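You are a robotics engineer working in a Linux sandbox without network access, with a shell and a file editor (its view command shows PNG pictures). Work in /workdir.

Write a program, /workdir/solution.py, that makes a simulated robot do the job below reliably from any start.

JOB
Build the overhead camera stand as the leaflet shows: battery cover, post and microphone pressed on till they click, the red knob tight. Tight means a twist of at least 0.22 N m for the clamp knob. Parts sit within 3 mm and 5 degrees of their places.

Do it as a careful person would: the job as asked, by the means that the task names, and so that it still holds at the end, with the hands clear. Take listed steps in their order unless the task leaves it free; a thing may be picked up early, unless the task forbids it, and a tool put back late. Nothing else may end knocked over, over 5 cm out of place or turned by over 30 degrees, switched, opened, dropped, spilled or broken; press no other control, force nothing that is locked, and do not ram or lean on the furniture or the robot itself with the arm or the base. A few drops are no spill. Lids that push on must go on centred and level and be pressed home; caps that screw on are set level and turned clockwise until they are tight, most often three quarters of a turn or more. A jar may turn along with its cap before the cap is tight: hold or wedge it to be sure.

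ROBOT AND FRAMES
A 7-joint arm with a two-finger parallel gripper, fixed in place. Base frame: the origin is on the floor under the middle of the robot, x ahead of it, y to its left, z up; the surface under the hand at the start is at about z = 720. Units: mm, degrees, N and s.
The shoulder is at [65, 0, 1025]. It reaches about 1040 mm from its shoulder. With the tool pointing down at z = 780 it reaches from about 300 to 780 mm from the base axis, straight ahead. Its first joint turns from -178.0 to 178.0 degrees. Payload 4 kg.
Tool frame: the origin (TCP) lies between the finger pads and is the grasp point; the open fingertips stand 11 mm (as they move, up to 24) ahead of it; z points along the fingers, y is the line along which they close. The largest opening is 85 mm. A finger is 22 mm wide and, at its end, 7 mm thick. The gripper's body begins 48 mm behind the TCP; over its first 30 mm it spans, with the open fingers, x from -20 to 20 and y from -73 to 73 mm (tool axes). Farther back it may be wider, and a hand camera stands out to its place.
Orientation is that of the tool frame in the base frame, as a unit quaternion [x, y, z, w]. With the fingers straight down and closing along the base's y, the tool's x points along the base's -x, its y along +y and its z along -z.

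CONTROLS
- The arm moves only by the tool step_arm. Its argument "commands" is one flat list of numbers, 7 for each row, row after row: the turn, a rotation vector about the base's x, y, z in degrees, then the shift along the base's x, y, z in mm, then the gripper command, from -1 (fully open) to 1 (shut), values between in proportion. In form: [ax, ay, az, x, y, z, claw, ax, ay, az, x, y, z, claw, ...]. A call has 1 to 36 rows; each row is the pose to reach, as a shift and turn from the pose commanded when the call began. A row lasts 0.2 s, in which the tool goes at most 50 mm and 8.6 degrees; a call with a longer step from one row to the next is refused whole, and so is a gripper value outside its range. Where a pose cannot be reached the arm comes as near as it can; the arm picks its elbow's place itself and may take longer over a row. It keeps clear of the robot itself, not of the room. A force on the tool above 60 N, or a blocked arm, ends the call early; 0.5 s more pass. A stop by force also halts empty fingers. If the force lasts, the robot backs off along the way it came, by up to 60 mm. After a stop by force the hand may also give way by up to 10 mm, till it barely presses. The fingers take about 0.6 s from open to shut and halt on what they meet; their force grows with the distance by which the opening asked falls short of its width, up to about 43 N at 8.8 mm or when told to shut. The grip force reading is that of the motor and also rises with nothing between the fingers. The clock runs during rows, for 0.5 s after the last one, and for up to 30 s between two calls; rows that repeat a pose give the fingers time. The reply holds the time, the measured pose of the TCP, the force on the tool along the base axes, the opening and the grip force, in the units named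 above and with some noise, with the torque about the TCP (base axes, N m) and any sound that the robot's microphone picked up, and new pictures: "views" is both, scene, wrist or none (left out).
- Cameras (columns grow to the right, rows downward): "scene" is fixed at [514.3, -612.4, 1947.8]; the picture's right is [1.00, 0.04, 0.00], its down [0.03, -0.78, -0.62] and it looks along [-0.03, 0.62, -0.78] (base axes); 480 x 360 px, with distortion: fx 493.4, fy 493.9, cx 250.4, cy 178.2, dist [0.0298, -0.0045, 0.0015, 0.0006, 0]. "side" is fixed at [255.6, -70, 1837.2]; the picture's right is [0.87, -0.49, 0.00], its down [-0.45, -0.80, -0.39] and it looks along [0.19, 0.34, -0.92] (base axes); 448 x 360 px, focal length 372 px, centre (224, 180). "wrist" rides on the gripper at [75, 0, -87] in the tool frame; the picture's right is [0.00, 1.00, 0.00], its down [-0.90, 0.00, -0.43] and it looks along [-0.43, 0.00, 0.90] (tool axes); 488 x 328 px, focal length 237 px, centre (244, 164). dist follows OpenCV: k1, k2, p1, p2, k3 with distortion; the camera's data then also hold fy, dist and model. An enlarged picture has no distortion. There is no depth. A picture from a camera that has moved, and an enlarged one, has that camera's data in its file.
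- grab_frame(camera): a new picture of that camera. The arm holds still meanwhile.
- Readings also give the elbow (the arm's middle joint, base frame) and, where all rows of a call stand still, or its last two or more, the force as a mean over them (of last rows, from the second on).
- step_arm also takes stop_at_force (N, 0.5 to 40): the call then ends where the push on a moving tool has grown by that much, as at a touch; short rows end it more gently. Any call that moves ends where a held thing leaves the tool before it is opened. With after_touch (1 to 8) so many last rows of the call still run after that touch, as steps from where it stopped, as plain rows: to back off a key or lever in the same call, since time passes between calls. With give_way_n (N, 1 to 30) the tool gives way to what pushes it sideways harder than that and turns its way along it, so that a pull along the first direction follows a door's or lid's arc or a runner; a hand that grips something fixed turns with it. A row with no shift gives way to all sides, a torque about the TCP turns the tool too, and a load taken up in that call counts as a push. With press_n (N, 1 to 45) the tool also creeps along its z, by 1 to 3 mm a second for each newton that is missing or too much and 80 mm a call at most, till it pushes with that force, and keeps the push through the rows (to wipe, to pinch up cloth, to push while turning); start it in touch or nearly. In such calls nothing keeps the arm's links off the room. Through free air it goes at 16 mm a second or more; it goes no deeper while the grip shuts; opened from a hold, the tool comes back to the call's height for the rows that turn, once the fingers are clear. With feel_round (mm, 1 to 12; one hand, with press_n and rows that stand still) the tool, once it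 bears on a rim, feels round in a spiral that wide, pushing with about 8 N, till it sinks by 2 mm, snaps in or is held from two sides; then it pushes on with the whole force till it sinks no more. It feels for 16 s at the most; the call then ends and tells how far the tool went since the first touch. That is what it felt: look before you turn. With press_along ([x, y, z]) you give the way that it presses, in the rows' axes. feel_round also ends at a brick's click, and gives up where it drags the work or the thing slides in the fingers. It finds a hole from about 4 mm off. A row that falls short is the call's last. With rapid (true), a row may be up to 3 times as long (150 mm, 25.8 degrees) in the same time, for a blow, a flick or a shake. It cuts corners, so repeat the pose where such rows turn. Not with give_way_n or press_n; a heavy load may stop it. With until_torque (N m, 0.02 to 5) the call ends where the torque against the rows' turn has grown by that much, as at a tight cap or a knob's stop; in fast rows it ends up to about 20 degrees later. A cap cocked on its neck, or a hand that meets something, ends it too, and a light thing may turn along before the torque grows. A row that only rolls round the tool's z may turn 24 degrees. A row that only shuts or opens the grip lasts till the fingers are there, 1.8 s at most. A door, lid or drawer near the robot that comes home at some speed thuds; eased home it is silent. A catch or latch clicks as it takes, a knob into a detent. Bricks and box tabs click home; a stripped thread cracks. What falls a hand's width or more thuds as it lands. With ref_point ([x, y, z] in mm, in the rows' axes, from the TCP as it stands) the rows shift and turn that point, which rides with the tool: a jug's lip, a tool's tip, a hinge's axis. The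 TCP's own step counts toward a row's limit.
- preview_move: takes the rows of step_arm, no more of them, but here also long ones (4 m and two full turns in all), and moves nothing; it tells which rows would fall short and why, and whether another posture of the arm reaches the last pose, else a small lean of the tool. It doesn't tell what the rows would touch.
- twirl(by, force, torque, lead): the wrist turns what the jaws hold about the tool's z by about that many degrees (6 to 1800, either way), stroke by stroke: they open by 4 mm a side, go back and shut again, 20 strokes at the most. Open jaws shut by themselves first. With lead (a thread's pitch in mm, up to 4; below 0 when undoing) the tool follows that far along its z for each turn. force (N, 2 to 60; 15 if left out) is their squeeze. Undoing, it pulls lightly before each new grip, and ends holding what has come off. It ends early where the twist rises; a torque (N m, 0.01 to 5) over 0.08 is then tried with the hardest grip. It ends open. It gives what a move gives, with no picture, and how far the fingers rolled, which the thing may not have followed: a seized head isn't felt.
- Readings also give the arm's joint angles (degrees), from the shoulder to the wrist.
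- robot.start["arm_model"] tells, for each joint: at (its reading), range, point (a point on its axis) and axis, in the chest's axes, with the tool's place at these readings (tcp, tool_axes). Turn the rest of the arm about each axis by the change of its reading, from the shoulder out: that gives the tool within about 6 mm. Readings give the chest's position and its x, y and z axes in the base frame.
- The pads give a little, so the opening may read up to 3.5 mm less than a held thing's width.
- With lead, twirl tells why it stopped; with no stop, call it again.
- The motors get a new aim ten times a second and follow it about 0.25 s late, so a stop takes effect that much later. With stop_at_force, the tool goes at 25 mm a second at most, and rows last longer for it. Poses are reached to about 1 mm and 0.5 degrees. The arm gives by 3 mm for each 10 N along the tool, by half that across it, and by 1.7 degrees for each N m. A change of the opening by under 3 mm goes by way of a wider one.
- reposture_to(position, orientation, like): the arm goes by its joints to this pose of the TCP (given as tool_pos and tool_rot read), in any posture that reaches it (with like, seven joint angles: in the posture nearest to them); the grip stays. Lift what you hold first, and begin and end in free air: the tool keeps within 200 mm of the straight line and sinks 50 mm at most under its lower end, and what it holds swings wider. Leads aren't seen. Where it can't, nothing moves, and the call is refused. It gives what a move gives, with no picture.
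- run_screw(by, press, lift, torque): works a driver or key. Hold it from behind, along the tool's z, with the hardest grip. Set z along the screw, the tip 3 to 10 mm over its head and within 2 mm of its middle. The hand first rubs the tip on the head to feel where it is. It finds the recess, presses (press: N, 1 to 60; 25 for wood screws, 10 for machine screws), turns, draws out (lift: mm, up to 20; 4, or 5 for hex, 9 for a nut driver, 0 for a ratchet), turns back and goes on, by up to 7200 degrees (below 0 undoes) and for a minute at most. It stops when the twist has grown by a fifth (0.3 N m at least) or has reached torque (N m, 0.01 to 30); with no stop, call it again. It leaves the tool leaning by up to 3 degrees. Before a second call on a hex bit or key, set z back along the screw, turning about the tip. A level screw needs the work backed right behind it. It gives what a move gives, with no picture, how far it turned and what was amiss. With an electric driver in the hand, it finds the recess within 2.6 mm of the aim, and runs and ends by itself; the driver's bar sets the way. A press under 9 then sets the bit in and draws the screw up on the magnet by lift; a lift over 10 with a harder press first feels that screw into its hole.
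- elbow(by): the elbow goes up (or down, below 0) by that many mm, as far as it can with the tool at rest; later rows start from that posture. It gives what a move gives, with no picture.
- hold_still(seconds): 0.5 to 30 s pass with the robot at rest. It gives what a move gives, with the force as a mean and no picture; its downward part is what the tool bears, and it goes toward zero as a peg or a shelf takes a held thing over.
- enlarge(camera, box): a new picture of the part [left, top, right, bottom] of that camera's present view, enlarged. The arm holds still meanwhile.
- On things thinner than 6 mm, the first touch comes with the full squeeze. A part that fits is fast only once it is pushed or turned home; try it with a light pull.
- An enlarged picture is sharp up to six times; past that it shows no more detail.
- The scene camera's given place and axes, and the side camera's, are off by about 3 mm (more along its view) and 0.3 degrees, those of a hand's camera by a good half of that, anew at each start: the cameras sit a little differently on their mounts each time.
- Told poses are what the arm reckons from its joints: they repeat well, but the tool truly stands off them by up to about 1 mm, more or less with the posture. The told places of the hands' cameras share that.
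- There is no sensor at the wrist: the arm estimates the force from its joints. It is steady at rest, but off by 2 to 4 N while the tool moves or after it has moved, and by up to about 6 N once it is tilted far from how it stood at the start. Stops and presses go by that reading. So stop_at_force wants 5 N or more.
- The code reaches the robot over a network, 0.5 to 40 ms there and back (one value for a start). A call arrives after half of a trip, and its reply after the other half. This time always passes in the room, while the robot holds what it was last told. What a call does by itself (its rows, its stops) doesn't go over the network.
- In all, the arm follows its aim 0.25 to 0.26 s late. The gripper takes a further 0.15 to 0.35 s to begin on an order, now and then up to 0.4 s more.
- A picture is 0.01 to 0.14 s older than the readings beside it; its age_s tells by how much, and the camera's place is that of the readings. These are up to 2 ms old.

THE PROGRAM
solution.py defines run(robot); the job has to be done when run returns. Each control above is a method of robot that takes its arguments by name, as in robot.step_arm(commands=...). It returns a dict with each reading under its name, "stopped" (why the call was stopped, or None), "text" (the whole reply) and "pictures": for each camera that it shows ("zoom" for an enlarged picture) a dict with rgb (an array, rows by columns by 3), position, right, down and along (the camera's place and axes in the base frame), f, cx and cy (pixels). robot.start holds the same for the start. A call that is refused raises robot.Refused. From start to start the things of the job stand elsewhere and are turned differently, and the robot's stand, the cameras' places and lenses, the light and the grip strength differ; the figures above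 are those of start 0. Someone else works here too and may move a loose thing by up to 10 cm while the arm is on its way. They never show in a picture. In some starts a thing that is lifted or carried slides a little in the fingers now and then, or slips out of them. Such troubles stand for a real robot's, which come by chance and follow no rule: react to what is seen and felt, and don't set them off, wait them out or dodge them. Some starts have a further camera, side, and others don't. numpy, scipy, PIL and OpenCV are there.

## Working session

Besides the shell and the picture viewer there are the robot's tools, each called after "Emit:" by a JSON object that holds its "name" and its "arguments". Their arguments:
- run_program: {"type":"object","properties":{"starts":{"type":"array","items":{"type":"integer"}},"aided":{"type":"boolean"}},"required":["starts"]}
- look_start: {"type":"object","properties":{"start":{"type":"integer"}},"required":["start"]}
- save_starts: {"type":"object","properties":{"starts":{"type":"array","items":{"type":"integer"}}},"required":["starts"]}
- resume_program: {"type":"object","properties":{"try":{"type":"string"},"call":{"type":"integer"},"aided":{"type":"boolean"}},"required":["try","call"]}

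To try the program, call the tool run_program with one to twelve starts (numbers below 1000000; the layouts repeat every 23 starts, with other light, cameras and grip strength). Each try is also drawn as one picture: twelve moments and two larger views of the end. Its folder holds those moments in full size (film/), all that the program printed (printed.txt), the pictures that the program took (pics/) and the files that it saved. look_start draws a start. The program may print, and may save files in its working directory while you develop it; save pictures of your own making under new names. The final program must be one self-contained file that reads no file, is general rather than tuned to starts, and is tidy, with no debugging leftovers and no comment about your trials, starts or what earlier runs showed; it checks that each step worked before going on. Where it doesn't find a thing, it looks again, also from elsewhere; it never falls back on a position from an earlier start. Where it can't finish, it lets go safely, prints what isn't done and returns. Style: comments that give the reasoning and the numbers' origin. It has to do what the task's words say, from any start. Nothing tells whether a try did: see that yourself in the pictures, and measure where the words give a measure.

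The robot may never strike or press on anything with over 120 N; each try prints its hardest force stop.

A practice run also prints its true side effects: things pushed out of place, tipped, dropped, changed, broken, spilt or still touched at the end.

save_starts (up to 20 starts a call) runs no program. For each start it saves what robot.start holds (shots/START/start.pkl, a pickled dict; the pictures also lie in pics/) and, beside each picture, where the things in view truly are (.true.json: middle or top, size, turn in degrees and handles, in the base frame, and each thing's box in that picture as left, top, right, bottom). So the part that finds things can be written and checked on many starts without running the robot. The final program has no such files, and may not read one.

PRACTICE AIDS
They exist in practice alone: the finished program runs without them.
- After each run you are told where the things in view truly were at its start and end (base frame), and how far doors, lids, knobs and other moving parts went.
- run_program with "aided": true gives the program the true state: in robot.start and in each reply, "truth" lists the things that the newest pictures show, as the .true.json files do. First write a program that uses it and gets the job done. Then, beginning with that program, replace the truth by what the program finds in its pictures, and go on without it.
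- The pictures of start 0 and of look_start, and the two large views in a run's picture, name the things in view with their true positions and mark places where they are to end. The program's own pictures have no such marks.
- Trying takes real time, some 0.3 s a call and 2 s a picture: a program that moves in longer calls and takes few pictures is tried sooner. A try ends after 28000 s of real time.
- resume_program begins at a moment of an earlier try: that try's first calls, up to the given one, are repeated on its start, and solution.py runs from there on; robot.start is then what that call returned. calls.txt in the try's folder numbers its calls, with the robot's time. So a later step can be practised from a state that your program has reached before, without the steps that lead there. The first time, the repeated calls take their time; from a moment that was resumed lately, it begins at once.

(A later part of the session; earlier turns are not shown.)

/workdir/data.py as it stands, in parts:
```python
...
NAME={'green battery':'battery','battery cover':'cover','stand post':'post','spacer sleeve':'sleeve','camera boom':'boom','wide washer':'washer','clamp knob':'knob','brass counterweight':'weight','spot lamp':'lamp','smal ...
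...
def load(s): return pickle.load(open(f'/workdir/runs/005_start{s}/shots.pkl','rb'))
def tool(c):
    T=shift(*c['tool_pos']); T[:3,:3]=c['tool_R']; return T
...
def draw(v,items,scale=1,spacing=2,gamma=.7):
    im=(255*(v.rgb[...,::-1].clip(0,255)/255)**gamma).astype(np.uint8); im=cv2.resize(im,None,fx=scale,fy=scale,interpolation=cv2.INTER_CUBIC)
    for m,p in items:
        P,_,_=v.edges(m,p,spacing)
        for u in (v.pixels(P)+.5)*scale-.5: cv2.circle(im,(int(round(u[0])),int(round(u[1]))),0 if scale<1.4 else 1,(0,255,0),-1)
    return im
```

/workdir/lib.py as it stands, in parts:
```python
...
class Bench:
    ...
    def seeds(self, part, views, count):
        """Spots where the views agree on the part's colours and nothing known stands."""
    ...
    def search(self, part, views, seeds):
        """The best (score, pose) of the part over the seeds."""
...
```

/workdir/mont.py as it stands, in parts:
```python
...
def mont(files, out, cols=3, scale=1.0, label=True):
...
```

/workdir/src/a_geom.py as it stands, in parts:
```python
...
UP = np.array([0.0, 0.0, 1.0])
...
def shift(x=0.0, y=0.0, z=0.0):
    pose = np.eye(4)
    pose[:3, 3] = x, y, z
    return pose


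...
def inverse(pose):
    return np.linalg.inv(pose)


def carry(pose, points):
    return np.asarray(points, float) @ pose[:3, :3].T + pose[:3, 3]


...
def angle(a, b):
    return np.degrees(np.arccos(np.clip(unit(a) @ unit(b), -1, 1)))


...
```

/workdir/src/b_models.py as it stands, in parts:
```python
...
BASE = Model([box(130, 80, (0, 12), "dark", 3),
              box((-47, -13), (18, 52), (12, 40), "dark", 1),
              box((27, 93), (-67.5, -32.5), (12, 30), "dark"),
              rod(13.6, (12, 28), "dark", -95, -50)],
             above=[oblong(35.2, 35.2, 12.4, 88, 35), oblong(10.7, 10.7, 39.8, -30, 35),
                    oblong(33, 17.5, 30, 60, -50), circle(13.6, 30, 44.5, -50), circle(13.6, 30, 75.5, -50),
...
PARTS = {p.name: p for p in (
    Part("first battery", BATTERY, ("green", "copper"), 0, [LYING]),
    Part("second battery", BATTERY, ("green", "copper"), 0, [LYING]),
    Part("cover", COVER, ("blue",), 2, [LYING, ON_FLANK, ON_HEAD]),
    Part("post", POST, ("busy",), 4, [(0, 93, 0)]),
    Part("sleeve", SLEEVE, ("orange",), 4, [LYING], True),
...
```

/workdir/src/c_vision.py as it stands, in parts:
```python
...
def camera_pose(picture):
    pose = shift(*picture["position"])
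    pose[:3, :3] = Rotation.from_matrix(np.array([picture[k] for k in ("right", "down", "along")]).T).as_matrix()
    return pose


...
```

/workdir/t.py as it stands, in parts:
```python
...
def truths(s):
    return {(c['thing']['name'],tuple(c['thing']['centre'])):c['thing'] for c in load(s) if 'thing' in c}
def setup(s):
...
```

```bash
cd /workdir && cat src/d_bench.py && cat src/e_arm.py && cat dev/arm2.py && cat dev/common.py dev/zoom.py && cat data.py t.py
```

```text
# ------------------------------------------------------- what stands where

TABLE_HEIGHT = 720.0  # from the task; only a first guess, the base's fit gives the true one


def find_workplace(views):
    """The board's rough pose from the fixed cameras, or None."""
    floor = grid((-900, 1000), (-1000, 1000), 10) + (TABLE_HEIGHT + 12) * UP
    wood = sum(v.sample(v.colour("wood"), floor) * v.sees(floor.reshape(-1, 3)).reshape(floor.shape[:2])
               for v in views)
    wood = cv2.GaussianBlur(wood, (0, 0), 14)
    tries = []
    for _ in range(2):  # a door or floor may be wooden too
        seed = floor.reshape(-1, 3)[wood.argmax()]
        wood[np.linalg.norm(floor - seed, axis=2) < 350] = 0
        offsets = grid((-300, 300), (-120, 120), 20).reshape(-1, 3)
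        tries += [scan(WORKPLACE, shift(*seed) @ turn(z=yaw), carry(turn(z=yaw), offsets), views, 10)
                  for yaw in range(0, 360, 3)]
    score, pose = max(tries, key=lambda t: t[0])
    return fit(WORKPLACE, pose, views[:1], (0.01, 0.01, 2, 15, 15, 0.1), 20), score


def find_leaflet(views, board):
    """The leaflet's pose, or None. It stands behind the board, facing it."""
    tries = []
    for x, yaw in itertools.product((-200, 0, 200), range(-45, 46, 3)):
        offsets = grid((-100, 100), (-160, 160), 10).reshape(-1, 3) @ board[:3, :3].T
        tries.append(scan(LEAFLET, board @ shift(x, 310, -12) @ turn(z=yaw) @ LEAFLET_LEAN, offsets, views, 7))
    score, pose = max(tries, key=lambda t: t[0])
    return fit(LEAFLET, pose, views, (0.01, 0.01, 2, 10, 10, 0.1), 15), score


class Bench:
    """The poses of the board, the base, the leaflet and the parts, as last seen."""

    def __init__(self, board, leaflet):
        self.board, self.base, self.leaflet = board, board @ BASE_ON_BOARD, leaflet
        self.poses = {}

    def things(self, without=None):
        fixed = [(BOARD, self.board), (BASE, self.base), (LEAFLET, self.leaflet)]
        return fixed + [(part.model, pose) for part, pose in self.poses.items() if part is not without]

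    def level(self, points):
        """The height of the table, the board or the base's plate under the points."""
        height = np.full(points.shape[:-1], self.board[2, 3] - 12)
        for model, pose in ((BOARD, self.board), (BASE, self.base)):
            plate = model.solids[0]
            over = (np.abs(carry(inverse(pose), points)[..., :2]) < plate.half[:2]).all(-1)
            height[over] = pose[2, 3] + plate.middle[2] + plate.half[2]
        return height

    def balance(self, views):
        """Sets the views' grey to that of the table round the board."""
        rim = carry(self.board, spaced(oblong(420, 170, -12), 10)[0])
        return np.median(np.vstack([v.sample(v.rgb, rim[None])[0][v.sees(rim)] for v in views]), 0)

    def seeds(self, part, views, count):
        """Spots where the views agree on the part's colours and nothing known stands."""
        cells = carry(self.board, grid((-700, 700), (-200, 420), 6))
        # 12 mm up lies inside every part but the flattest, whether it stands or lies.
        cells[..., 2] = self.level(cells) + min(12.0, part.model.size[2])
        flat = cells.reshape(-1, 3)
        total, seen = np.zeros(len(flat)), np.zeros(len(flat))
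        others = self.things(part)
        for view in views:
            shown = np.full(view.rgb.shape[:2], 1.0, np.float32)
            for model, pose in view.screens + others:
                for solid in model.solids[model in (BOARD, BASE):]:
                    if ((carry(pose, solid.corners) - view.eye) @ view.pose[:3, 2]).min() > 1:
                        outline = cv2.convexHull(view.pixels(carry(pose, solid.corners)).astype(np.int32))
                        cv2.fillConvexPoly(shown, outline, 0)
            shown[[0, -1]] = shown[:, [0, -1]] = 0
            fits = np.max([view.colour(c) for c in part.colours], 0)
            if "busy" in part.colours:
                shown = cv2.erode(shown, np.ones((17, 17)))
            weight = view.sample(shown, cells).ravel()
            total += weight * view.sample(fits, cells).ravel()
            seen += weight
        presence = (total / (seen + 0.7)).reshape(cells.shape[:2])
        # The base is dark and busy by itself, so it comes last.
        if part.colours[0] in ("dark", "busy"):
            presence[cells[..., 2] > self.base[2, 3] + 13] *= 0.4
        presence = cv2.GaussianBlur(presence, (0, 0), 1.2).ravel()
        for _ in range(count):
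            if presence.max() < 0.15:
                return
            spot = flat[presence.argmax()]
            presence[np.linalg.norm(flat - spot, axis=1) < 35] = 0
            yield spot

    def rested(self, model, pose):
        """The pose lowered or raised till the model bears on what is under it."""
        corners = carry(pose, model.corners)
        return shift(z=(self.level(corners) - corners[:, 2]).max()) @ pose

    def guesses(self, part, seed, views):
        """The best-looking rough poses in which the part could rest over the seed."""
        model, found = part.model, []
        for rest in part.rests:
            corners = carry(rest, model.corners - model.middle)
            low, high = corners.min(0), corners.max(0)
            erect = abs(rest[2, 2]) > 0.999
            period = 360 if not erect else 360 / part.sides if part.sides else 0
            # Steps of yaw that move the outline by 5 mm at the most.
            steps = int(np.ceil(np.radians(period) * np.hypot(*high[:2]) / 5)) or 1
            around = grid((low[0] - 4, high[0] + 4), (low[1] - 4, high[1] + 4), 3).reshape(-1, 3)
            tries = []
            for yaw in np.arange(steps) * period / steps:
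                offsets = carry(turn(z=yaw), around)
                offsets[:, 2] = self.level(seed + offsets) - self.level(seed)
                pose = shift(*seed[:2], self.level(seed) - low[2]) @ turn(z=yaw) @ rest @ shift(*-model.middle)
                tries.append((*scan(model, pose, offsets, views, 1.6), yaw))
            best = max(tries, key=lambda t: t[0])
            # End for end often looks nearly as good, so that is tried as well.
            rivals = [t for t in tries if abs(wrapped(t[2] - best[2], period or 1)) > period / 3]
            found += [best] + sorted(rivals, key=lambda t: -t[0])[:1]
        found.sort(key=lambda t: -t[0])
        return [t[1] for t in found[:5] if t[0] > 0.75 * found[0][0]]

    def refined(self, part, pose, views, reach=7.0):
        """Fits the part freely, as it may lean on an edge; if that leaves it as good
        as flat in one of its rests, it is fitted again as resting. Gives score and pose."""
        model, others = part.model, self.things(part)
        pose = fit(model, pose, views, (7, 7, 5, 3, 3, 4), reach, others)
        pose = fit(model, pose, views, (4, 4, 3, 2, 2, 2), 3, others)
        score = match(model, pose, views, others)
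        upward = pose[2, :3]
        spins = np.arange(part.sides) * 360 / part.sides if part.sides else [heading(upward) - 180]
        nearest = min((turn(z=spin)[:3, :3] @ rest[2, :3] for rest in part.rests for spin in spins),
                      key=lambda v: angle(v, upward))
        middle = carry(pose, model.middle)
        flat = self.rested(model, nudged(pose, middle, swing(pose[:3, :3] @ nearest, UP)))
        if angle(nearest, upward) < 12 and abs(carry(flat, model.middle)[2] - middle[2]) < 4:
            flat = fit(model, flat, views, (0.05, 0.05, 3, 2, 2, 0.1), 2, others)
            flat_score = match(model, flat, views, others)
            if flat_score > 0.9 * score:
                return max(score, flat_score), flat
        # Nothing floats, and nothing sinks into the bench.
        corners = carry(pose, model.corners)
        room = (corners[:, 2] - self.level(corners)).min()
        return score * (0.9 if -2.5 < room < 2.5 else 0.75), pose

    def search(self, part, views, seeds):
        """The best (score, pose) of the part over the seeds."""
        best = 0.0, None
        for seed in seeds:
            ring = seed + oblong(15, 15, 10)
            useful = [v for v in views if v.sees(ring).mean() > 0.7]
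            useful = sorted(useful, key=lambda v: np.linalg.norm(v.eye - seed))[:4]
            for guess in self.guesses(part, seed, useful[:3]) if useful else ():
                best = max(best, self.refined(part, guess, useful), key=lambda t: t[0])
            if best[0] > 0.62:
                break
        return best


# --------------------------------------------------------------------- arm

SHOULDER = np.array([65.0, 0.0, 1025.0])
UPPER_ARM, FOREARM, WRIST_TO_TOOL = 421.0, 314.0, 309.5  # between the joints of arm_model
FULL_OPENING = 85.0


def hand_pose(position, yaw, pointing=-UP):
    """A tool pose: straight down with the camera on the side `yaw`, then swung to `pointing`."""
    return shift(*position) @ turn(*swing(-UP, pointing)) @ turn(z=yaw) @ turn(x=180)


def posture(tool):
    """With the elbow up: the distance from shoulder to wrist, the wrist's bend
    (joint 6) and its roll (joint 7, zero with the camera on the far side)."""
    out = tool[:3, 3] - WRIST_TO_TOOL * tool[:3, 2] - SHOULDER
    stretch = np.linalg.norm(out)
    along = min((UPPER_ARM ** 2 - FOREARM ** 2 + stretch ** 2) / (2 * stretch), UPPER_ARM)
    elbow = along * unit(out) + np.sqrt(UPPER_ARM ** 2 - along ** 2) * unit(UP - unit(out)[2] * unit(out))
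    forearm = (out - elbow) @ tool[:3, :3]
    return stretch, angle(forearm, UP), heading(forearm)


def in_reach(tool):
    """A little inside the joints' ranges: 735 mm stretched out, 117 and 175 degrees."""
    stretch, bend, roll = posture(tool)
    return 275 < stretch < 722 and bend < 110 and abs(roll) < 150


def between(a, b, shares):
    """Poses on the straight way from a to b. The hand rolls the way round that
    doesn't pass the end of the last joint, where the camera faces the shoulder."""
    def bearing(position, pointing):
        return heading(position - WRIST_TO_TOOL * pointing - SHOULDER)

    ends = []
    for pose in (a, b):
        lean = swing(-UP, pose[:3, 2])
        yaw = heading((turn(*-lean) @ pose)[:3, 0])
        ends.append(np.r_[pose[:3, 3], lean, wrapped(yaw - bearing(pose[:3, 3], pose[:3, 2]))])
    for share in shares:
        mix = ends[0] + share * (ends[1] - ends[0])
        pointing = -turn(*mix[3:6])[:3, 2]
        yield hand_pose(mix[:3], mix[6] + bearing(mix[:3], pointing), pointing)


def stepped(a, b, stride, twist):
    """The way from a to b in equal steps of at most `stride` mm and `twist` degrees."""
    way = list(between(a, b, np.linspace(0, 1, 9)))
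    fastest = 8 * max(np.linalg.norm(turn_between(p, q)) for p, q in zip(way, way[1:]))
    count = int(max(np.linalg.norm((b - a)[:3, 3]) / stride, fastest / twist)) + 1
    return list(between(a, b, np.arange(1, count + 1) / count))


class Arm:
    """Moves the robot and keeps its newest readings."""

    def __init__(self, robot):
        self.robot, self.reading = robot, robot.start
        self.opening = FULL_OPENING

    @property
    def pose(self):
        pose = shift(*self.reading["tool_pos"])
        pose[:3, :3] = Rotation.from_quat(self.reading["tool_rot"]).as_matrix()
        return pose

    @property
    def width(self):
        return self.reading["width"]

    def play(self, poses, **options):
        """One row for each pose. Gives why it was stopped, or None."""
        claw = 1 - 2 * self.opening / FULL_OPENING
        for first in range(0, len(poses), 36):
            start = self.pose
            rows = [[*turn_between(start, p), *(p - start)[:3, 3], claw] for p in poses[first:first + 36]]
            self.reading = self.robot.step_arm(commands=np.round(rows, 4).ravel().tolist(), **options)
            if self.reading["stopped"]:
                break
        return self.reading["stopped"]

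    def go(self, *poses, stride=45.0, **options):
        way = [self.pose, *poses]
        return self.play([p for a, b in zip(way, way[1:]) for p in stepped(a, b, stride, 7.8)], **options)

    def grip(self, opening):
        self.opening = float(np.clip(opening, 0, FULL_OPENING))
        return self.play([self.pose] * 2)


class Arm2(Arm):
    def __init__(s,robot):
        Arm.__init__(s,robot); s.aim=s.pose
    def play(self, poses, **options):
        claw = 1 - 2 * self.opening / FULL_OPENING
        for first in range(0, len(poses), 36):
            start = self.aim
            rows = [[*turn_between(start, p), *(p - start)[:3, 3], claw] for p in poses[first:first + 36]]
            self.reading = self.robot.step_arm(commands=np.round(rows, 4).ravel().tolist(), **options)
            self.aim=poses[first:first+36][-1]
            if self.reading["stopped"]:
                self.aim=self.pose; break
        self.robot.log('      e',np.round((self.pose-self.aim)[:3,3],1),np.round(turn_between(self.aim,self.pose),2))
        return self.reading["stopped"]
    def go(self, *poses, stride=45.0, **options):
        way = [self.aim, *poses]
        return self.play([p for a, b in zip(way, way[1:]) for p in stepped(a, b, stride, 7.8)], **options)
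    def grip(self, opening):
        self.opening = float(np.clip(opening, 0, FULL_OPENING))
        return self.play([self.aim] * 2)
import pickle, time
NAME={'green battery':'battery','battery cover':'cover','stand post':'post','spacer sleeve':'sleeve','camera boom':'boom','wide washer':'washer','clamp knob':'knob','brass counterweight':'weight','spot lamp':'lamp','small camera':'camera','pencil microphone':'mic','foam windscreen':'foam','camera stand base':'base'}
class Tap:
    def __init__(s,robot):
        s.r=robot; s.start=robot.start; s.Refused=robot.Refused; s.f=open('log.txt','w'); s.n=0; s.shots=[]; s.last=robot.start; s.tag=''
    def log(s,*a):
        print(*a,file=s.f); s.f.flush()
    def __getattr__(s,name):
        def call(**kw):
            r=getattr(s.r,name)(**kw); s.n+=1
            k={a:b for a,b in kw.items() if a!='commands'}
            if 'tool_pos' in r:
                s.last=r
                extra={a:b for a,b in r.items() if a not in ('t','tool_pos','tool_rot','wrist_force','moment','width','finger_force','joint angles','elbow','stopped','text','pictures','chest position','chest axes','truth')}
                s.log(' ',s.n,name,len(kw.get('commands',[]))//7,k or '','t',r['t'],r['tool_pos'],'F',r['wrist_force'],'M',r['moment'],'w',r['width'],r['finger_force'],r['stopped'] or '',extra or '')
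            for p in r.get('pictures',{}).values():
                s.shots.append(dict(p,tag=s.tag,n=s.n,cam=kw.get('camera'),tool_pos=s.last['tool_pos'],tool_R=Rotation.from_quat(s.last['tool_rot']).as_matrix(),width=s.last['width'],truth=r.get('truth')))
            return r
        return call
    def save(s): pickle.dump(s.shots,open('shots.pkl','wb'))
def zoom(arm,at,size):
    c=arm.robot.start['pictures']['wrist']
    T0=shift(*arm.robot.start['tool_pos']); T0[:3,:3]=Rotation.from_quat(arm.robot.start['tool_rot']).as_matrix()
    cam=arm.pose@inverse(T0)@camera_pose(c)
    q=carry(inverse(cam),at); u=c['cx']+c['f']*q[0]/q[2]; v=c['cy']+c['f']*q[1]/q[2]
    H,W=c['rgb'].shape[:2]
    h=min(max(size*c['f']/q[2],H/6),H)/2; w=h*W/H
    u=np.clip(u,w,W-w); v=np.clip(v,h,H-h)
    return arm.robot.enlarge(camera='wrist',box=[float(u-w),float(v-h),float(u+w),float(v+h)])
def run(robot):
    if 'wrist' not in robot.start['pictures']: robot.start['pictures']['wrist']=robot.grab_frame(camera='wrist')['pictures']['wrist']
    robot=Tap(robot)
    try: main(robot)
    finally: robot.save()
from lib import *
import pickle
from mont import mont
NAME={'green battery':'battery','battery cover':'cover','stand post':'post','spacer sleeve':'sleeve','camera boom':'boom','wide washer':'washer','clamp knob':'knob','brass counterweight':'weight','spot lamp':'lamp','small camera':'camera','pencil microphone':'mic','foam windscreen':'foam'}
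MOD={n:globals()[n.upper()] for n in list(NAME.values())+['base','board']}
def load(s): return pickle.load(open(f'/workdir/runs/005_start{s}/shots.pkl','rb'))
def tool(c):
    T=shift(*c['tool_pos']); T[:3,:3]=c['tool_R']; return T
def true_pose(t,m):
    return shift(*t['centre'])@turn(z=t['yaw'])@shift(*-m.middle)
def board_pose(S):
    w=[c['thing'] for c in S if 'washer' in c['tag']][0]
    return shift(*w['centre'][:2],732)@turn(z=w['yaw'])@shift(-190,70)
def draw(v,items,scale=1,spacing=2,gamma=.7):
    im=(255*(v.rgb[...,::-1].clip(0,255)/255)**gamma).astype(np.uint8); im=cv2.resize(im,None,fx=scale,fy=scale,interpolation=cv2.INTER_CUBIC)
    for m,p in items:
        P,_,_=v.edges(m,p,spacing)
        for u in (v.pixels(P)+.5)*scale-.5: cv2.circle(im,(int(round(u[0])),int(round(u[1]))),0 if scale<1.4 else 1,(0,255,0),-1)
    return im
from data import *
import time,sys,json,glob
def truths(s):
    return {(c['thing']['name'],tuple(c['thing']['centre'])):c['thing'] for c in load(s) if 'thing' in c}
def setup(s):
    S=load(s); board=board_pose(S)
    def mk(c,err=np.eye(4)): return View(c,camera_pose(c)@err,[(fingers(round(c['width'])),tool(c))])
    V=[mk(c) for c in S if c['tag']=='base']; told=V[0].pose
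    base=board@BASE_ON_BOARD
    for reach,sp in ((8,(.1,.1,1,5,5,1.5)),):
        base=fit(BASE,base,V,sp,reach,mount_spread=np.array([.2,.2,.2,2,2,2]))
    err=inverse(told)@V[0].pose
    try: leaf=pickle.load(open(f'tmp/leaf{s}.pkl','rb'))
    except Exception:
        c=[c for c in S if c['tag']=='scene'][0]; st=pickle.load(open(f'shots/{s}/start.pkl','rb'))
        leaf=find_leaflet([View(p,camera_pose(p)) for k,p in st['pictures'].items() if k!='wrist'],board)[0]; pickle.dump(leaf,open(f'tmp/leaf{s}.pkl','wb'))
    b=Bench(base@inverse(BASE_ON_BOARD),leaf)
    for c in S:
        if c['cam']=='wrist': c['view']=mk(c,err)
    grey=b.balance([c['view'] for c in S if c['tag']=='tile'])
    for c in S:
        if 'view' in c: c['view'].grey=grey
    return S,b,err,match(BASE,base,V)
if __name__=='__main__':
  for s in map(int,sys.argv[1:]):
    S,b,err,sc=setup(s)
    print('start',s,'mount',np.round(err[:3,3],2),np.round(turn_between(np.eye(4),err),2),'base z',round(b.base[2,3],2),round(sc,2))
    for key,t in truths(s).items():
        n=NAME[t['name']]; part=PARTS.get(n,PARTS['first battery'])
        V=[c['view'] for c in S if c.get('thing') and (c['thing']['name'],tuple(c['thing']['centre']))==key]
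        t0=time.time()
        seeds=list(b.seeds(part,V,3))
        sc,p=b.search(part,V,seeds)
        if p is None: print('  ',n,'NONE'); continue
        C=carry(p,part.model.corners); d=carry(p,part.model.middle)-t['centre']
        print('  ',n,'score %.2f'%sc,np.round(d,1),'tilt %.0f/%d'%(angle(p[:3,2],UP),t['tilt']),'seeds',[int(np.linalg.norm((x-t['centre'])[:2])) for x in seeds],'%.1fs'%(time.time()-t0),'BAD' if np.linalg.norm(d)>3 or abs(angle(p[:3,2],UP)-t['tilt'])>4 else '')
```

```bash
cd /workdir && cat dev/phys1.py && cat dev/phys5.py dev/phys4.py && cat mont.py && ls runs && ls runs/005_start0 && python3 -c "
import pickle
S=pickle.load(open('runs/005_start2/shots.pkl','rb'))
for c in S: print(c['tag'],c['cam'],c['rgb'].shape,round(c['f']),c['tool_pos'],c['width'])
"
```

```text
def zoom(arm,at,size):
    c=arm.robot.start['pictures']['wrist']
    T0=shift(*arm.robot.start['tool_pos']); T0[:3,:3]=Rotation.from_quat(arm.robot.start['tool_rot']).as_matrix()
    cam=arm.pose@inverse(T0)@camera_pose(c)
    q=carry(inverse(cam),at); u=c['cx']+c['f']*q[0]/q[2]; v=c['cy']+c['f']*q[1]/q[2]
    H,W=c['rgb'].shape[:2]
    h=min(max(size*c['f']/q[2],H/6),H)/2; w=h*W/H
    u=np.clip(u,w,W-w); v=np.clip(v,h,H-h)
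    return arm.robot.enlarge(camera='wrist',box=[float(u-w),float(v-h),float(u+w),float(v+h)])
def run(robot):
    robot=Tap(robot)
    try: main(robot)
    finally: robot.save()
def main(robot):
    arm=Arm(robot); log=robot.log
    T={}
    for t in robot.start['truth']:
        if t['name'] in NAME: T.setdefault(NAME[t['name']],[]).append(t)
    def tp(t,m): return shift(*t['centre'])@turn(z=t['yaw'])@shift(*-m.middle)
    base=tp(T['base'][0],BASE)
    def fine(p):
        for k in range(3):
            arm.go(p); log('   err',np.round((arm.pose-p)[:3,3],2),np.round(turn_between(p,arm.pose),2),arm.reading['joint angles'],np.round(posture(arm.pose)))
            if np.linalg.norm((arm.pose-p)[:3,3])<0.25 and k: break
    steps=[('battery',(44.5,-50,12),50,25,26),('battery',(75.5,-50,12),50,25,26),('cover',(60,-50,12),56,28,42),('post',(-30,35,14),163,45,20),('sleeve',(-30,35,48),92,24,31),
      ('boom',(-30,35,140),22,19,35),('washer',(-30,35,162),3,4,32),('knob',(-30,35,165),26,13,38),('weight',(-98,35,150),22,16,40),('lamp',(27,35,138),32,17,38),('camera',(88,35,134),44,19,42),('mic',(-95,-50,14),75,25,18),('foam',(-95,-50,60),40,28,34)]
    for name,at,top,depth,width in steps:
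        log('=====',name); robot.tag=name
        m=globals()[name.upper()]; t=T[name].pop(0); src=tp(t,m); dst=base@shift(*at)
        sides=PARTS.get(name,PARTS['first battery']).sides
        g=hand_pose([0,0,top-depth+23.5],0)
        if name in('mic','foam'): ends=[dst@turn(z=-90)@g,dst@turn(z=180)@g,dst@turn(z=-135)@g]
        else: ends=[dst@g,dst@turn(z=180)@g]
        end=min(ends,key=lambda p:abs(posture(p)[2])); g=inverse(dst)@end
        n=sides or 24
        pick=min((src@turn(z=360*k/n)@g for k in range(n)),key=lambda p:abs(posture(p)[2]-0.5*posture(end)[2]))
        held=inverse(g)
        def hi(p,z=1080): q=p.copy(); q[2,3]=z; return q
        arm.opening=width+24
        arm.go(hi(arm.pose,1000),hi(pick,1000),shift(z=depth+20)@pick)
        r=zoom(arm,carry(src,m.middle),m.radius*2+30)
        fine(pick); arm.grip(0 if name!='foam' else 24); arm.play([arm.pose]*3)
        arm.go(shift(z=30)@pick,stride=15); arm.go(hi(pick))
        robot.tag=name+'_held'; zoom(arm,carry(arm.pose@held,m.middle),m.radius*2+30)
        entry={'battery':30,'cover':62,'post':40,'sleeve':177,'boom':177,'washer':177,'knob':177,'weight':178,'lamp':150,'camera':156,'mic':28,'foam':89}[name]-at[2]
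        pre=shift(z=entry+8)@end
        arm.go(hi(end),shift(z=15)@pre@shift(-40))
        robot.tag=name+'_aim'; zoom(arm,carry(dst,[0,0,entry+15]),150)
        fine(pre)
        robot.tag=name+'_pre'; zoom(arm,carry(dst,[0,0,entry+15]),110)
        arm.go(shift(z=-6)@end,stride=3,stop_at_force=7)
        log('  touch: above seat',round((arm.pose-end)[2,3],1),arm.reading['text'][-300:])
        if (arm.pose-end)[2,3]>5 and name!='knob':
            arm.play([arm.pose]*8,press_n=12,feel_round=4)
            log('  feel: above seat',np.round((arm.pose-end)[:3,3],1),arm.reading['text'])
        if name in('cover','post','mic','foam'):
            for F in ((15,25,35) if name!='foam' else (6,)):
                arm.play([arm.pose]*8,press_n=F)
                log('  press',F,np.round((arm.pose-end)[:3,3],1))
        if name=='knob':
            for k in range(3):
                arm.reading=robot.twirl(by=1800,force=25,torque=0.35,lead=1.25)
                log('  twirl',np.round((arm.pose-end)[:3,3],1),arm.reading['text'])
                if arm.reading['stopped']: break
        robot.tag=name+'_in'; zoom(arm,carry(dst,m.middle),m.radius*2+30)
        arm.grip(width+20)
        arm.go(shift(z=60)@arm.pose)
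        robot.tag=name+'_after'; r=zoom(arm,carry(dst,m.middle),m.radius*2+30)
        for t in r['truth']:
            if NAME.get(t['name']) in (name,'base'): log('  TRUTH',t['name'],np.round(carry(inverse(base),t['centre']),1),t['yaw'],t['tilt'],np.array(t['foot_top_z'])-732)
    arm.go(hi(arm.pose))
def main(robot):
    arm=Arm2(robot); log=robot.log; arm.opening=0
    def look():
        r=zoom(arm,arm.pose[:3,3]-[0,0,30],90)
        log('  TRUTH',[(NAME[t['name']],t['yaw'],t['tilt'],t['foot_top_z'][0]-732) for t in r['truth'] if NAME.get(t['name']) in('knob','boom','post','washer','base')],'tool',round(heading(arm.pose[:3,0]),1))
    def roll(by,step=22,**kw):
        n=int(np.ceil(abs(by)/step)); a=arm.aim
        return arm.play([a@turn(z=by*k/n) for k in range(1,n+1)],**kw)
    home=hand_pose(arm.pose[:3,3],heading(arm.pose[:3,0]))
    for k in range(8):
        arm.go(shift(z=-5.5)@home)
        roll(270,until_torque=0.9)
        home=shift(z=-0.94)@home
        arm.grip(48); look(); roll(-270); arm.go(home); arm.grip(0)
    arm.go(shift(z=-5.5)@home)
    for k in range(20):
        roll(5); first=arm.reading['moment'][2]; lag=turn_between(arm.aim,arm.pose)[2]
        if k%2:
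            arm.grip(48); log('STEP',5*k+5,'torque',round(first-arm.reading['moment'][2],2),'lag',round(lag,2)); look()
            arm.go(shift(z=5.5)@arm.aim); arm.grip(0); arm.go(shift(z=-5.5)@arm.aim)
    arm.grip(48)
def main(robot):
    arm=Arm2(robot); log=robot.log; arm.opening=0
    end=arm.pose
    def look():
        r=zoom(arm,end[:3,3]-[0,0,100],90)
        for t in r['truth']:
            if NAME.get(t['name'])=='post': log('  TRUTH',t['centre'],t['yaw'],t['tilt'],np.array(t['foot_top_z'])-732)
    for sign,press,pre in ((1,0,0),(-1,0,0),(1,-6,0),(1,0,3.0)):
        log('=====',sign,press,pre)
        e=end@turn(z=pre)
        arm.go(e); arm.go(shift(z=-4)@e,stride=1); arm.go(shift(z=press)@e); arm.play([arm.aim]*10); look()
        n=0
        for a in np.arange(1,16)*0.2:
            log('TWIST',round(a,1)); arm.play([shift(z=press)@e@turn(z=sign*a)]*4)
            n+='heard' in arm.reading
            if n>(2 if press else 0): break
        look()
import sys, cv2, numpy as np
def mont(files, out, cols=3, scale=1.0, label=True):
    ims=[cv2.imread(f) if isinstance(f,str) else f for f in files]
    ims=[cv2.resize(i,None,fx=scale,fy=scale,interpolation=cv2.INTER_CUBIC if scale>1 else cv2.INTER_AREA) for i in ims]
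    h=max(i.shape[0] for i in ims); w=max(i.shape[1] for i in ims)
    rows=(len(ims)+cols-1)//cols
    M=np.zeros((rows*h,cols*w,3),np.uint8)
    for k,i in enumerate(ims):
        i=i.copy()
        if label and isinstance(files[k],str): cv2.putText(i,'/'.join(files[k].split('/')[-3::2])[:-4],(3,12),0,0.4,(0,255,255),1)
        M[k//cols*h:k//cols*h+i.shape[0],k%cols*w:k%cols*w+i.shape[1]]=i
    cv2.imwrite(out,M)
if __name__=='__main__':
    mont(sys.argv[4:],sys.argv[1],int(sys.argv[2]),float(sys.argv[3]))
002_start0
003_start7
004_start7
005_start0
005_start1
005_start2
005_start3
005_start4
005_start5
005_start6
005_start7
006_start4
006_start7
007_start7
008_start7
009_start7
010_start7
011_start7
012_start7
013_start7
014_start7
calls.txt
film
film.png
pics
printed.txt
shots.pkl
solution.py
survey wrist (328, 488, 3) 237 [ 528.9  420.3 1089.7] 85.2
tile wrist (328, 488, 3) 379 [ 528.9  420.3 1089.7] 85.2
tile wrist (328, 488, 3) 379 [ 528.9  420.3 1089.7] 85.2
survey wrist (328, 488, 3) 237 [ 529.   179.5 1090.4] 85.2
tile wrist (328, 488, 3) 379 [ 529.   179.5 1090.4] 85.2
tile wrist (328, 488, 3) 379 [ 529.   179.5 1090.4] 85.2
survey wrist (328, 488, 3) 237 [ 529.1  -59.8 1090.4] 85.2
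tile wrist (328, 488, 3) 379 [ 529.1  -59.8 1090.4] 85.2
tile wrist (328, 488, 3) 379 [ 529.1  -59.8 1090.4] 85.2
survey wrist (328, 488, 3) 237 [ 529.5 -299.9 1089.4] 85.2
tile wrist (328, 488, 3) 379 [ 529.5 -299.9 1089.4] 85.2
tile wrist (328, 488, 3) 379 [ 529.5 -299.9 1089.4] 85.2
scene scene (360, 480, 3) 363 [ 529.5 -299.9 1089.4] 85.2
foam windscreen wrist (328, 488, 3) 1158 [ 523.3 -458.2  959.7] 85.2
foam windscreen wrist (328, 488, 3) 1164 [ 523.5 -237.9  960.8] 85.2
spot lamp wrist (328, 488, 3) 1129 [ 660.8 -373.3  959.5] 85.2
spot lamp wrist (328, 488, 3) 1200 [ 730.3 -197.8  960.2] 85.2
brass counterweight wrist (328, 488, 3) 1152 [ 602.3 -354.2  960.5] 85.2
brass counterweight wrist (328, 488, 3) 1147 [ 601.  -136.3  959.7] 85.2
clamp knob wrist (328, 488, 3) 1164 [ 381.  -292.6  959.6] 85.2
clamp knob wrist (328, 488, 3) 1169 [381.5 -71.8 959.9] 85.2
small camera wrist (328, 488, 3) 921 [ 629.  -278.2  958.8] 85.2
small camera wrist (328, 488, 3) 928 [630.8 -55.9 961.2] 85.2
wide washer wrist (328, 488, 3) 1269 [ 439.  -240.3  960.1] 85.2
wide washer wrist (328, 488, 3) 1269 [438.9 -19.7 960. ] 85.2
green battery wrist (328, 488, 3) 1024 [678.1  94.8 959.9] 85.2
green battery wrist (328, 488, 3) 1029 [678.6 314.7 959.7] 85.2
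camera boom wrist (328, 488, 3) 356 [443.8 123.6 960.1] 85.2
camera boom wrist (328, 488, 3) 356 [443.5 344.7 960.4] 85.2
spacer sleeve wrist (328, 488, 3) 652 [392.  262.9 960.5] 85.2
spacer sleeve wrist (328, 488, 3) 650 [392.2 483.8 958.8] 85.2
green battery wrist (328, 488, 3) 993 [519.3 286.7 960.7] 85.2
green battery wrist (328, 488, 3) 990 [519.4 508.1 960.1] 85.2
pencil microphone wrist (328, 488, 3) 762 [577.9 300.3 960.1] 85.2
pencil microphone wrist (328, 488, 3) 742 [554.4 494.  959. ] 85.2
battery cover wrist (328, 488, 3) 845 [517.5 388.3 960.3] 85.2
battery cover wrist (328, 488, 3) 818 [479.2 555.4 959.9] 85.2
stand post wrist (328, 488, 3) 501 [602.  441.4 960.4] 85.2
stand post wrist (328, 488, 3) 459 [499.6 535.2 960.3] 85.2
base wrist (328, 488, 3) 328 [588.   79.1 884.8] 85.2
feature wrist (328, 488, 3) 928 [588.   79.1 884.8] 85.2
feature wrist (328, 488, 3) 783 [588.   79.1 884.8] 85.2
feature wrist (328, 488, 3) 1048 [588.   79.1 884.8] 85.2
base wrist (328, 488, 3) 326 [565.9  70.4 885.5] 85.2
base wrist (328, 488, 3) 327 [567.2  49.4 885. ] 85.2
feature wrist (328, 488, 3) 790 [567.2  49.4 885. ] 85.2
feature wrist (328, 488, 3) 1036 [567.2  49.4 885. ] 85.2
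feature wrist (328, 488, 3) 903 [567.2  49.4 885. ] 85.2
base wrist (328, 488, 3) 327 [587.8  40.7 885.2] 85.2
feature wrist (328, 488, 3) 825 [587.8  40.7 885.2] 85.2
feature wrist (328, 488, 3) 994 [587.8  40.7 885.2] 85.2
feature wrist (328, 488, 3) 726 [587.8  40.7 885.2] 85.2
```

View /workdir/start0/pics/000_scene.png

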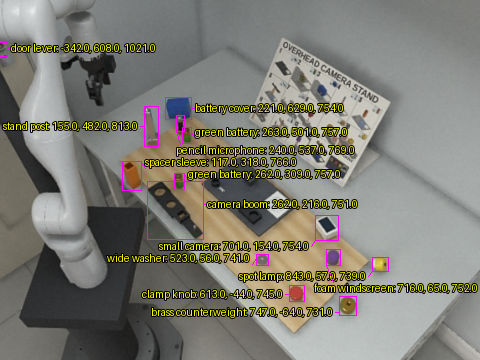

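```bash
cd /workdir && cat > /tmp/sl.py <<'E'
from data import *
for s in (4,):
    S=pickle.load(open(f'runs/006_start{s}/shots.pkl','rb'))
    for c in S:
        n=c['tag'].split('_')[0]
        if '_' in c['tag'] and c['tag'].split('_')[1] in('held','aim','pre'):
            ts=[t for t in c['truth'] if NAME.get(t['name'])==n]
            if ts:
                t=min(ts,key=lambda t:np.linalg.norm(np.array(t['centre'])-c['tool_pos']))
                print(c['tag'],np.round(carry(inverse(tool(c)),t['centre']),1),t['tilt'],end=' | ')
            if c['tag'].endswith('pre'): print()
for s in range(4):
    st=pickle.load(open(f'shots/{s}/start.pkl','rb')); w=st['pictures']['wrist']
    T=shift(*st['tool_pos']); T[:3,:3]=Rotation.from_quat(st['tool_rot']).as_matrix()
    print({k:v for k,v in w.items() if k!='rgb'}); print(np.round(inverse(T)@camera_pose(w),4)[:3].tolist())
print({k:v for k,v in st['pictures']['scene'].items() if k!='rgb'})
print(st['arm_model'])
E
PYTHONPATH=. python3 /tmp/sl.py
cat > t2.py <<'E'
from t import *
ORDER=['cover','sleeve','foam','knob','first battery','second battery','boom','lamp','weight','mic','washer','camera','post']
for s in map(int,sys.argv[1:]):
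    S,b,err,sc=setup(s); V=[c['view'] for c in S if c['tag']=='tile']; T=list(truths(s).values())
    out=[]
    for n in ORDER:
        part=PARTS[n]; t0=time.time()
        sc,p=b.search(part,V,b.seeds(part,V,3))
        if p is None: out.append(n+' NONE'); continue
        if sc>.3: b.poses[part]=p
        c=carry(p,part.model.middle)
        t=min((t for t in T if NAME[t['name']] in n),key=lambda t:np.linalg.norm(c-t['centre']))
        d=np.linalg.norm(c-t['centre']); bad=d>4 or abs(angle(p[:3,2],UP)-t['tilt'])>8
        out.append('%s %.2f d%.0f t%.0f/%d %.0fs%s'%(n[:6],sc,d,angle(p[:3,2],UP),t['tilt'],time.time()-t0,' BAD' if bad else ''))
    print(s,' | '.join(out),flush=True)
E
export OMP_NUM_THREADS=1; (python3 t2.py 0 1 2 3 > tmp/a.txt 2>&1 & python3 t2.py 4 5 6 7 > tmp/b.txt 2>&1; wait); cat tmp/a.txt tmp/b.txt
```

```text
0 cover 0.70 d3 t9/9 2s | sleeve NONE | foam 0.51 d3 t3/0 0s | knob 0.75 d3 t0/0 1s | first  0.53 d3 t1/0 1s | second 0.52 d2 t0/0 0s | boom 0.49 d24 t168/0 13s BAD | lamp 0.56 d3 t60/60 1s | weight 0.26 d5 t13/0 1s BAD | mic 0.21 d594 t114/0 2s BAD | washer 0.32 d252 t0/0 0s BAD | camera 0.76 d2 t0/0 4s | post 0.50 d6 t0/0 4s BAD
1 cover 0.64 d2 t0/0 4s | sleeve 0.82 d1 t0/0 1s | foam 0.58 d1 t0/0 0s | knob 0.76 d1 t0/0 1s | first  0.64 d1 t90/90 0s | second battery NONE | boom 0.71 d1 t0/0 7s | lamp 0.54 d1 t0/0 2s | weight 0.68 d1 t0/0 0s | mic 0.24 d98 t2/0 1s BAD | washer 0.29 d145 t13/0 0s BAD | camera 0.60 d0 t0/0 6s | post 0.71 d1 t0/0 1s
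2 cover 0.82 d1 t90/90 2s | sleeve 0.72 d1 t0/0 1s | foam 0.63 d1 t0/0 0s | knob NONE | first  0.53 d1 t0/0 2s | second 0.53 d1 t0/0 1s | boom 0.63 d1 t0/0 7s | lamp NONE | weight 0.65 d1 t0/0 1s | mic 0.16 d595 t98/0 2s BAD | washer 0.38 d211 t4/0 0s BAD | camera 0.20 d640 t93/0 6s BAD | post 0.53 d2 t93/93 3s
3 cover 0.75 d1 t9/10 2s | sleeve 0.79 d1 t0/0 1s | foam 0.53 d1 t0/0 1s | knob 0.80 d1 t61/61 1s | first  0.67 d1 t0/0 1s | second 0.59 d1 t0/0 1s | boom 0.62 d2 t0/0 12s | lamp 0.61 d1 t0/0 1s | weight 0.66 d2 t0/0 0s | mic 0.25 d73 t0/0 1s BAD | washer 0.36 d562 t2/0 0s BAD | camera 0.65 d13 t5/0 2s BAD | post 0.71 d2 t93/93 1s
4 cover 0.66 d2 t0/0 2s | sleeve 0.73 d2 t0/0 1s | foam 0.47 d3 t0/0 1s | knob 0.78 d2 t0/0 1s | first  0.56 d3 t0/0 2s | second 0.54 d3 t1/0 1s | boom 0.61 d3 t0/0 20s | lamp 0.40 d2 t0/0 2s | weight 0.45 d2 t0/0 1s | mic 0.26 d681 t96/0 1s BAD | washer 0.26 d167 t0/0 0s BAD | camera 0.75 d3 t0/0 4s | post 0.46 d3 t0/0 3s
5 cover 0.69 d3 t11/11 2s | sleeve 0.82 d4 t0/0 1s | foam 0.60 d3 t90/90 1s | knob 0.79 d3 t0/0 1s | first  0.68 d2 t0/0 0s | second 0.64 d3 t0/0 0s | boom 0.65 d4 t0/0 7s | lamp 0.60 d2 t0/0 1s | weight 0.53 d3 t4/0 1s | mic 0.16 d596 t89/0 2s BAD | washer 0.33 d640 t0/0 0s BAD | camera 0.61 d4 t0/0 6s | post 0.30 d499 t90/0 3s BAD
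6 cover 0.75 d1 t12/11 2s | sleeve 0.54 d2 t90/90 2s | foam NONE | knob 0.72 d2 t0/0 1s | first  0.61 d1 t0/0 1s | second 0.09 d457 t90/0 1s BAD | boom 0.46 d3 t0/0 14s | lamp 0.48 d1 t0/0 1s | weight 0.57 d1 t0/0 1s | mic 0.24 d770 t93/0 2s BAD | washer 0.32 d229 t0/0 0s BAD | camera 0.57 d1 t0/0 7s | post 0.52 d4 t0/0 4s
7 cover 0.62 d2 t0/0 4s | sleeve 0.76 d1 t0/0 1s | foam 0.68 d1 t0/0 0s | knob 0.77 d1 t0/0 1s | first battery NONE | second battery NONE | boom 0.63 d1 t0/0 13s | lamp 0.56 d1 t0/0 1s | weight NONE | mic 0.29 d637 t90/0 1s BAD | washer 0.35 d78 t0/0 0s BAD | camera 0.26 d673 t94/0 6s BAD | post 0.67 d1 t0/0 1sTraceback (most recent call last):
  File "/tmp/sl.py", line 1, in <module>
    from data import *
  File "/workdir/data.py", line 1, in <module>
    from lib import *
  File "/workdir/lib.py", line 16, in <module>
    import cv2
ModuleNotFoundError: No module named 'cv2'
```

```bash
cd /workdir && cp /tmp/sl.py sl.py && python3 sl.py; cat > v.py <<'E'
from t import *
S,b,err,sc=setup(int(sys.argv[1])); V=[c['view'] for c in S if c['tag']=='tile']
mont([draw(v,[(BASE,b.base)]) for v in V],'tmp/v.png',3)
E
python3 v.py 7
```

```text
battery_held [-1.2  0.4 23.8] 0 | battery_aim [-1.5 -0.5 23.5] 0 | battery_pre [-0.7 -0.2 23.1] 0 | 
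battery_held [-1.7  0.3 24.5] 0 | battery_aim [-1.4 -0.7 23.2] 4 | battery_pre [-0.3 -1.1 16.9] 41 | 
cover_held [ 0.6 -0.6 23.1] 0 | cover_aim [ 1.2 -1.1 23.4] 0 | cover_pre [ 0.8 -0.5 23. ] 0 | 
post_held [-0.3  0.  59.4] 0 | post_aim [-0.2 -1.6 59. ] 1 | post_pre [-0.  -1.2 59.8] 1 | 
sleeve_held [-1.600e+00 -2.000e-01  2.777e+02] 0 | sleeve_aim [-116.2   70.2  243.7] 0 | sleeve_pre [-155.9   71.5  229.9] 0 | 
boom_held [34.3  0.3  9.4] 2 | boom_aim [34.6 -0.3  8.4] 2 | boom_pre [35.3 -0.8  8.4] 2 | 
washer_held [-0.4 -0.3 21.2] 1 | washer_aim [-1.  -0.8 21.1] 1 | washer_pre [-0.5 -0.5 20.9] 1 | 
knob_held [-0.8 -0.3 24.2] 1 | knob_aim [-0.3 -0.8 24. ] 0 | knob_pre [ 0.1 -0.3 24. ] 0 | 
weight_held [-0.3  0.3 19. ] 0 | weight_aim [-0.6 -0.5 19.3] 0 | weight_pre [-0.8 -0.9 19.6] 0 | 
lamp_held [-0.6  0.3 21.5] 1 | lamp_aim [-1.4 -0.3 21.1] 6 | lamp_pre [-2.1 -0.1 18. ] 48 | 
camera_held [-1.1 -0.4 26. ] 0 | camera_aim [-0.6 -0.7 26.1] 0 | camera_pre [-0.4 -0.3 26.6] 0 | 
mic_held [ 0.1 -0.4 54.4] 2 | mic_aim [-0.5 -0.6 53.8] 2 | mic_pre [-11.8  -0.1  52.4] 19 | 
foam_held [ 0.1  0.6 14.4] 1 | foam_aim [-0.6  0.3 15.5] 0 | foam_pre [-0.5  0.4 15.4] 0 | 
{'position': array([ -26.4,  456.5, 1064.1]), 'right': array([ 5.0e-04,  1.0e+00, -3.1e-03]), 'down': array([9.034e-01, 9.000e-04, 4.290e-01]), 'along': array([ 0.429 , -0.0031, -0.9034]), 'f': 237.1, 'cx': 244.0, 'cy': 164.0, 'age_s': 0.032}
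[[-0.0005, -0.9033, -0.429, 75.2], [1.0, 0.0, -0.0013, 0.0248], [0.0011, -0.429, 0.9033, -87.6002]]
{'position': array([ -55.6,  452.1, 1168.2]), 'right': array([5.0e-04, 1.0e+00, 1.9e-03]), 'down': array([ 0.9022, -0.0013,  0.4312]), 'along': array([ 0.4313,  0.0015, -0.9022]), 'f': 237.1, 'cx': 244.0, 'cy': 164.0, 'age_s': 0.045}
[[-0.0005, -0.9022, -0.4313, 74.6], [1.0, -0.0013, 0.0015, -0.2], [-0.0019, -0.4313, 0.9022, -88.0]]
{'position': array([ 198.4,  369. , 1119.1]), 'right': array([1.8e-03, 1.0e+00, 8.0e-04]), 'down': array([ 0.9026, -0.002 ,  0.4305]), 'along': array([ 0.4305, -0.    , -0.9026]), 'f': 237.1, 'cx': 244.0, 'cy': 164.0, 'age_s': 0.036}
[[-0.0018, -0.9026, -0.4305, 74.7], [1.0, -0.002, -0.0, -0.3], [-0.0008, -0.4305, 0.9026, -88.2]]
{'position': array([ 378.3,   71.1, 1156.3]), 'right': array([8.0e-04, 1.0e+00, 1.1e-03]), 'down': array([ 0.9025, -0.0012,  0.4306]), 'along': array([ 4.306e-01,  6.000e-04, -9.025e-01]), 'f': 237.1, 'cx': 244.0, 'cy': 164.0, 'age_s': 0.038}
[[0.0012, -0.9025, -0.4306, 75.3008], [1.0, 0.0006, 0.0015, 0.3494], [-0.0011, -0.4306, 0.9025, -87.9]]
{'position': array([ 764.6, -226.2, 1689.1]), 'right': array([0.7801, 0.6257, 0.    ]), 'down': array([ 0.5456, -0.6803, -0.4894]), 'along': array([-0.3062,  0.3818, -0.872 ]), 'f': 362.7, 'cx': 250.4, 'cy': 178.2, 'fy': 363.1, 'dist': array([ 0.0298, -0.0045,  0.0015,  0.0006,  0.    ]), 'model': 'radial', 'age_s': 0.041}
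{'at': [-33.81, 23.72, -64.88, 86.62, 21.53, 83.36, 148.23], 'range': [[-175.0, 175.0], [-126.0, 126.0], [-175.0, 175.0], [2.0, 145.0], [-175.0, 175.0], [-117.0, 117.0], [-175.0, 175.0]], 'point': [[60.0, 0.0, -128.4], [57.0, -4.5, 0.0], [123.8, -56.9, 192.6], [191.2, -98.8, 387.5], [364.5, 15.2, 365.6], [453.9, 70.6, 353.2], [453.7, 70.7, 185.8]], 'axis': [[0.0, 0.0, 1.0], [0.5565, 0.8309, 0.0], [-0.3343, 0.2239, -0.9155], [-0.4525, 0.814, 0.3643], [-0.845, -0.5219, 0.1165], [-0.5255, 0.8508, -0.0002], [0.0006, 0.0006, 1.0]], 'slides': [False, False, False, False, False, False, False], 'tcp': [453.6, 70.6, 43.7], 'tool_axes': [[-1.0, 0.0013, 0.0006], [0.0013, 1.0, -0.0006], [-0.0006, -0.0006, -1.0]]}
```

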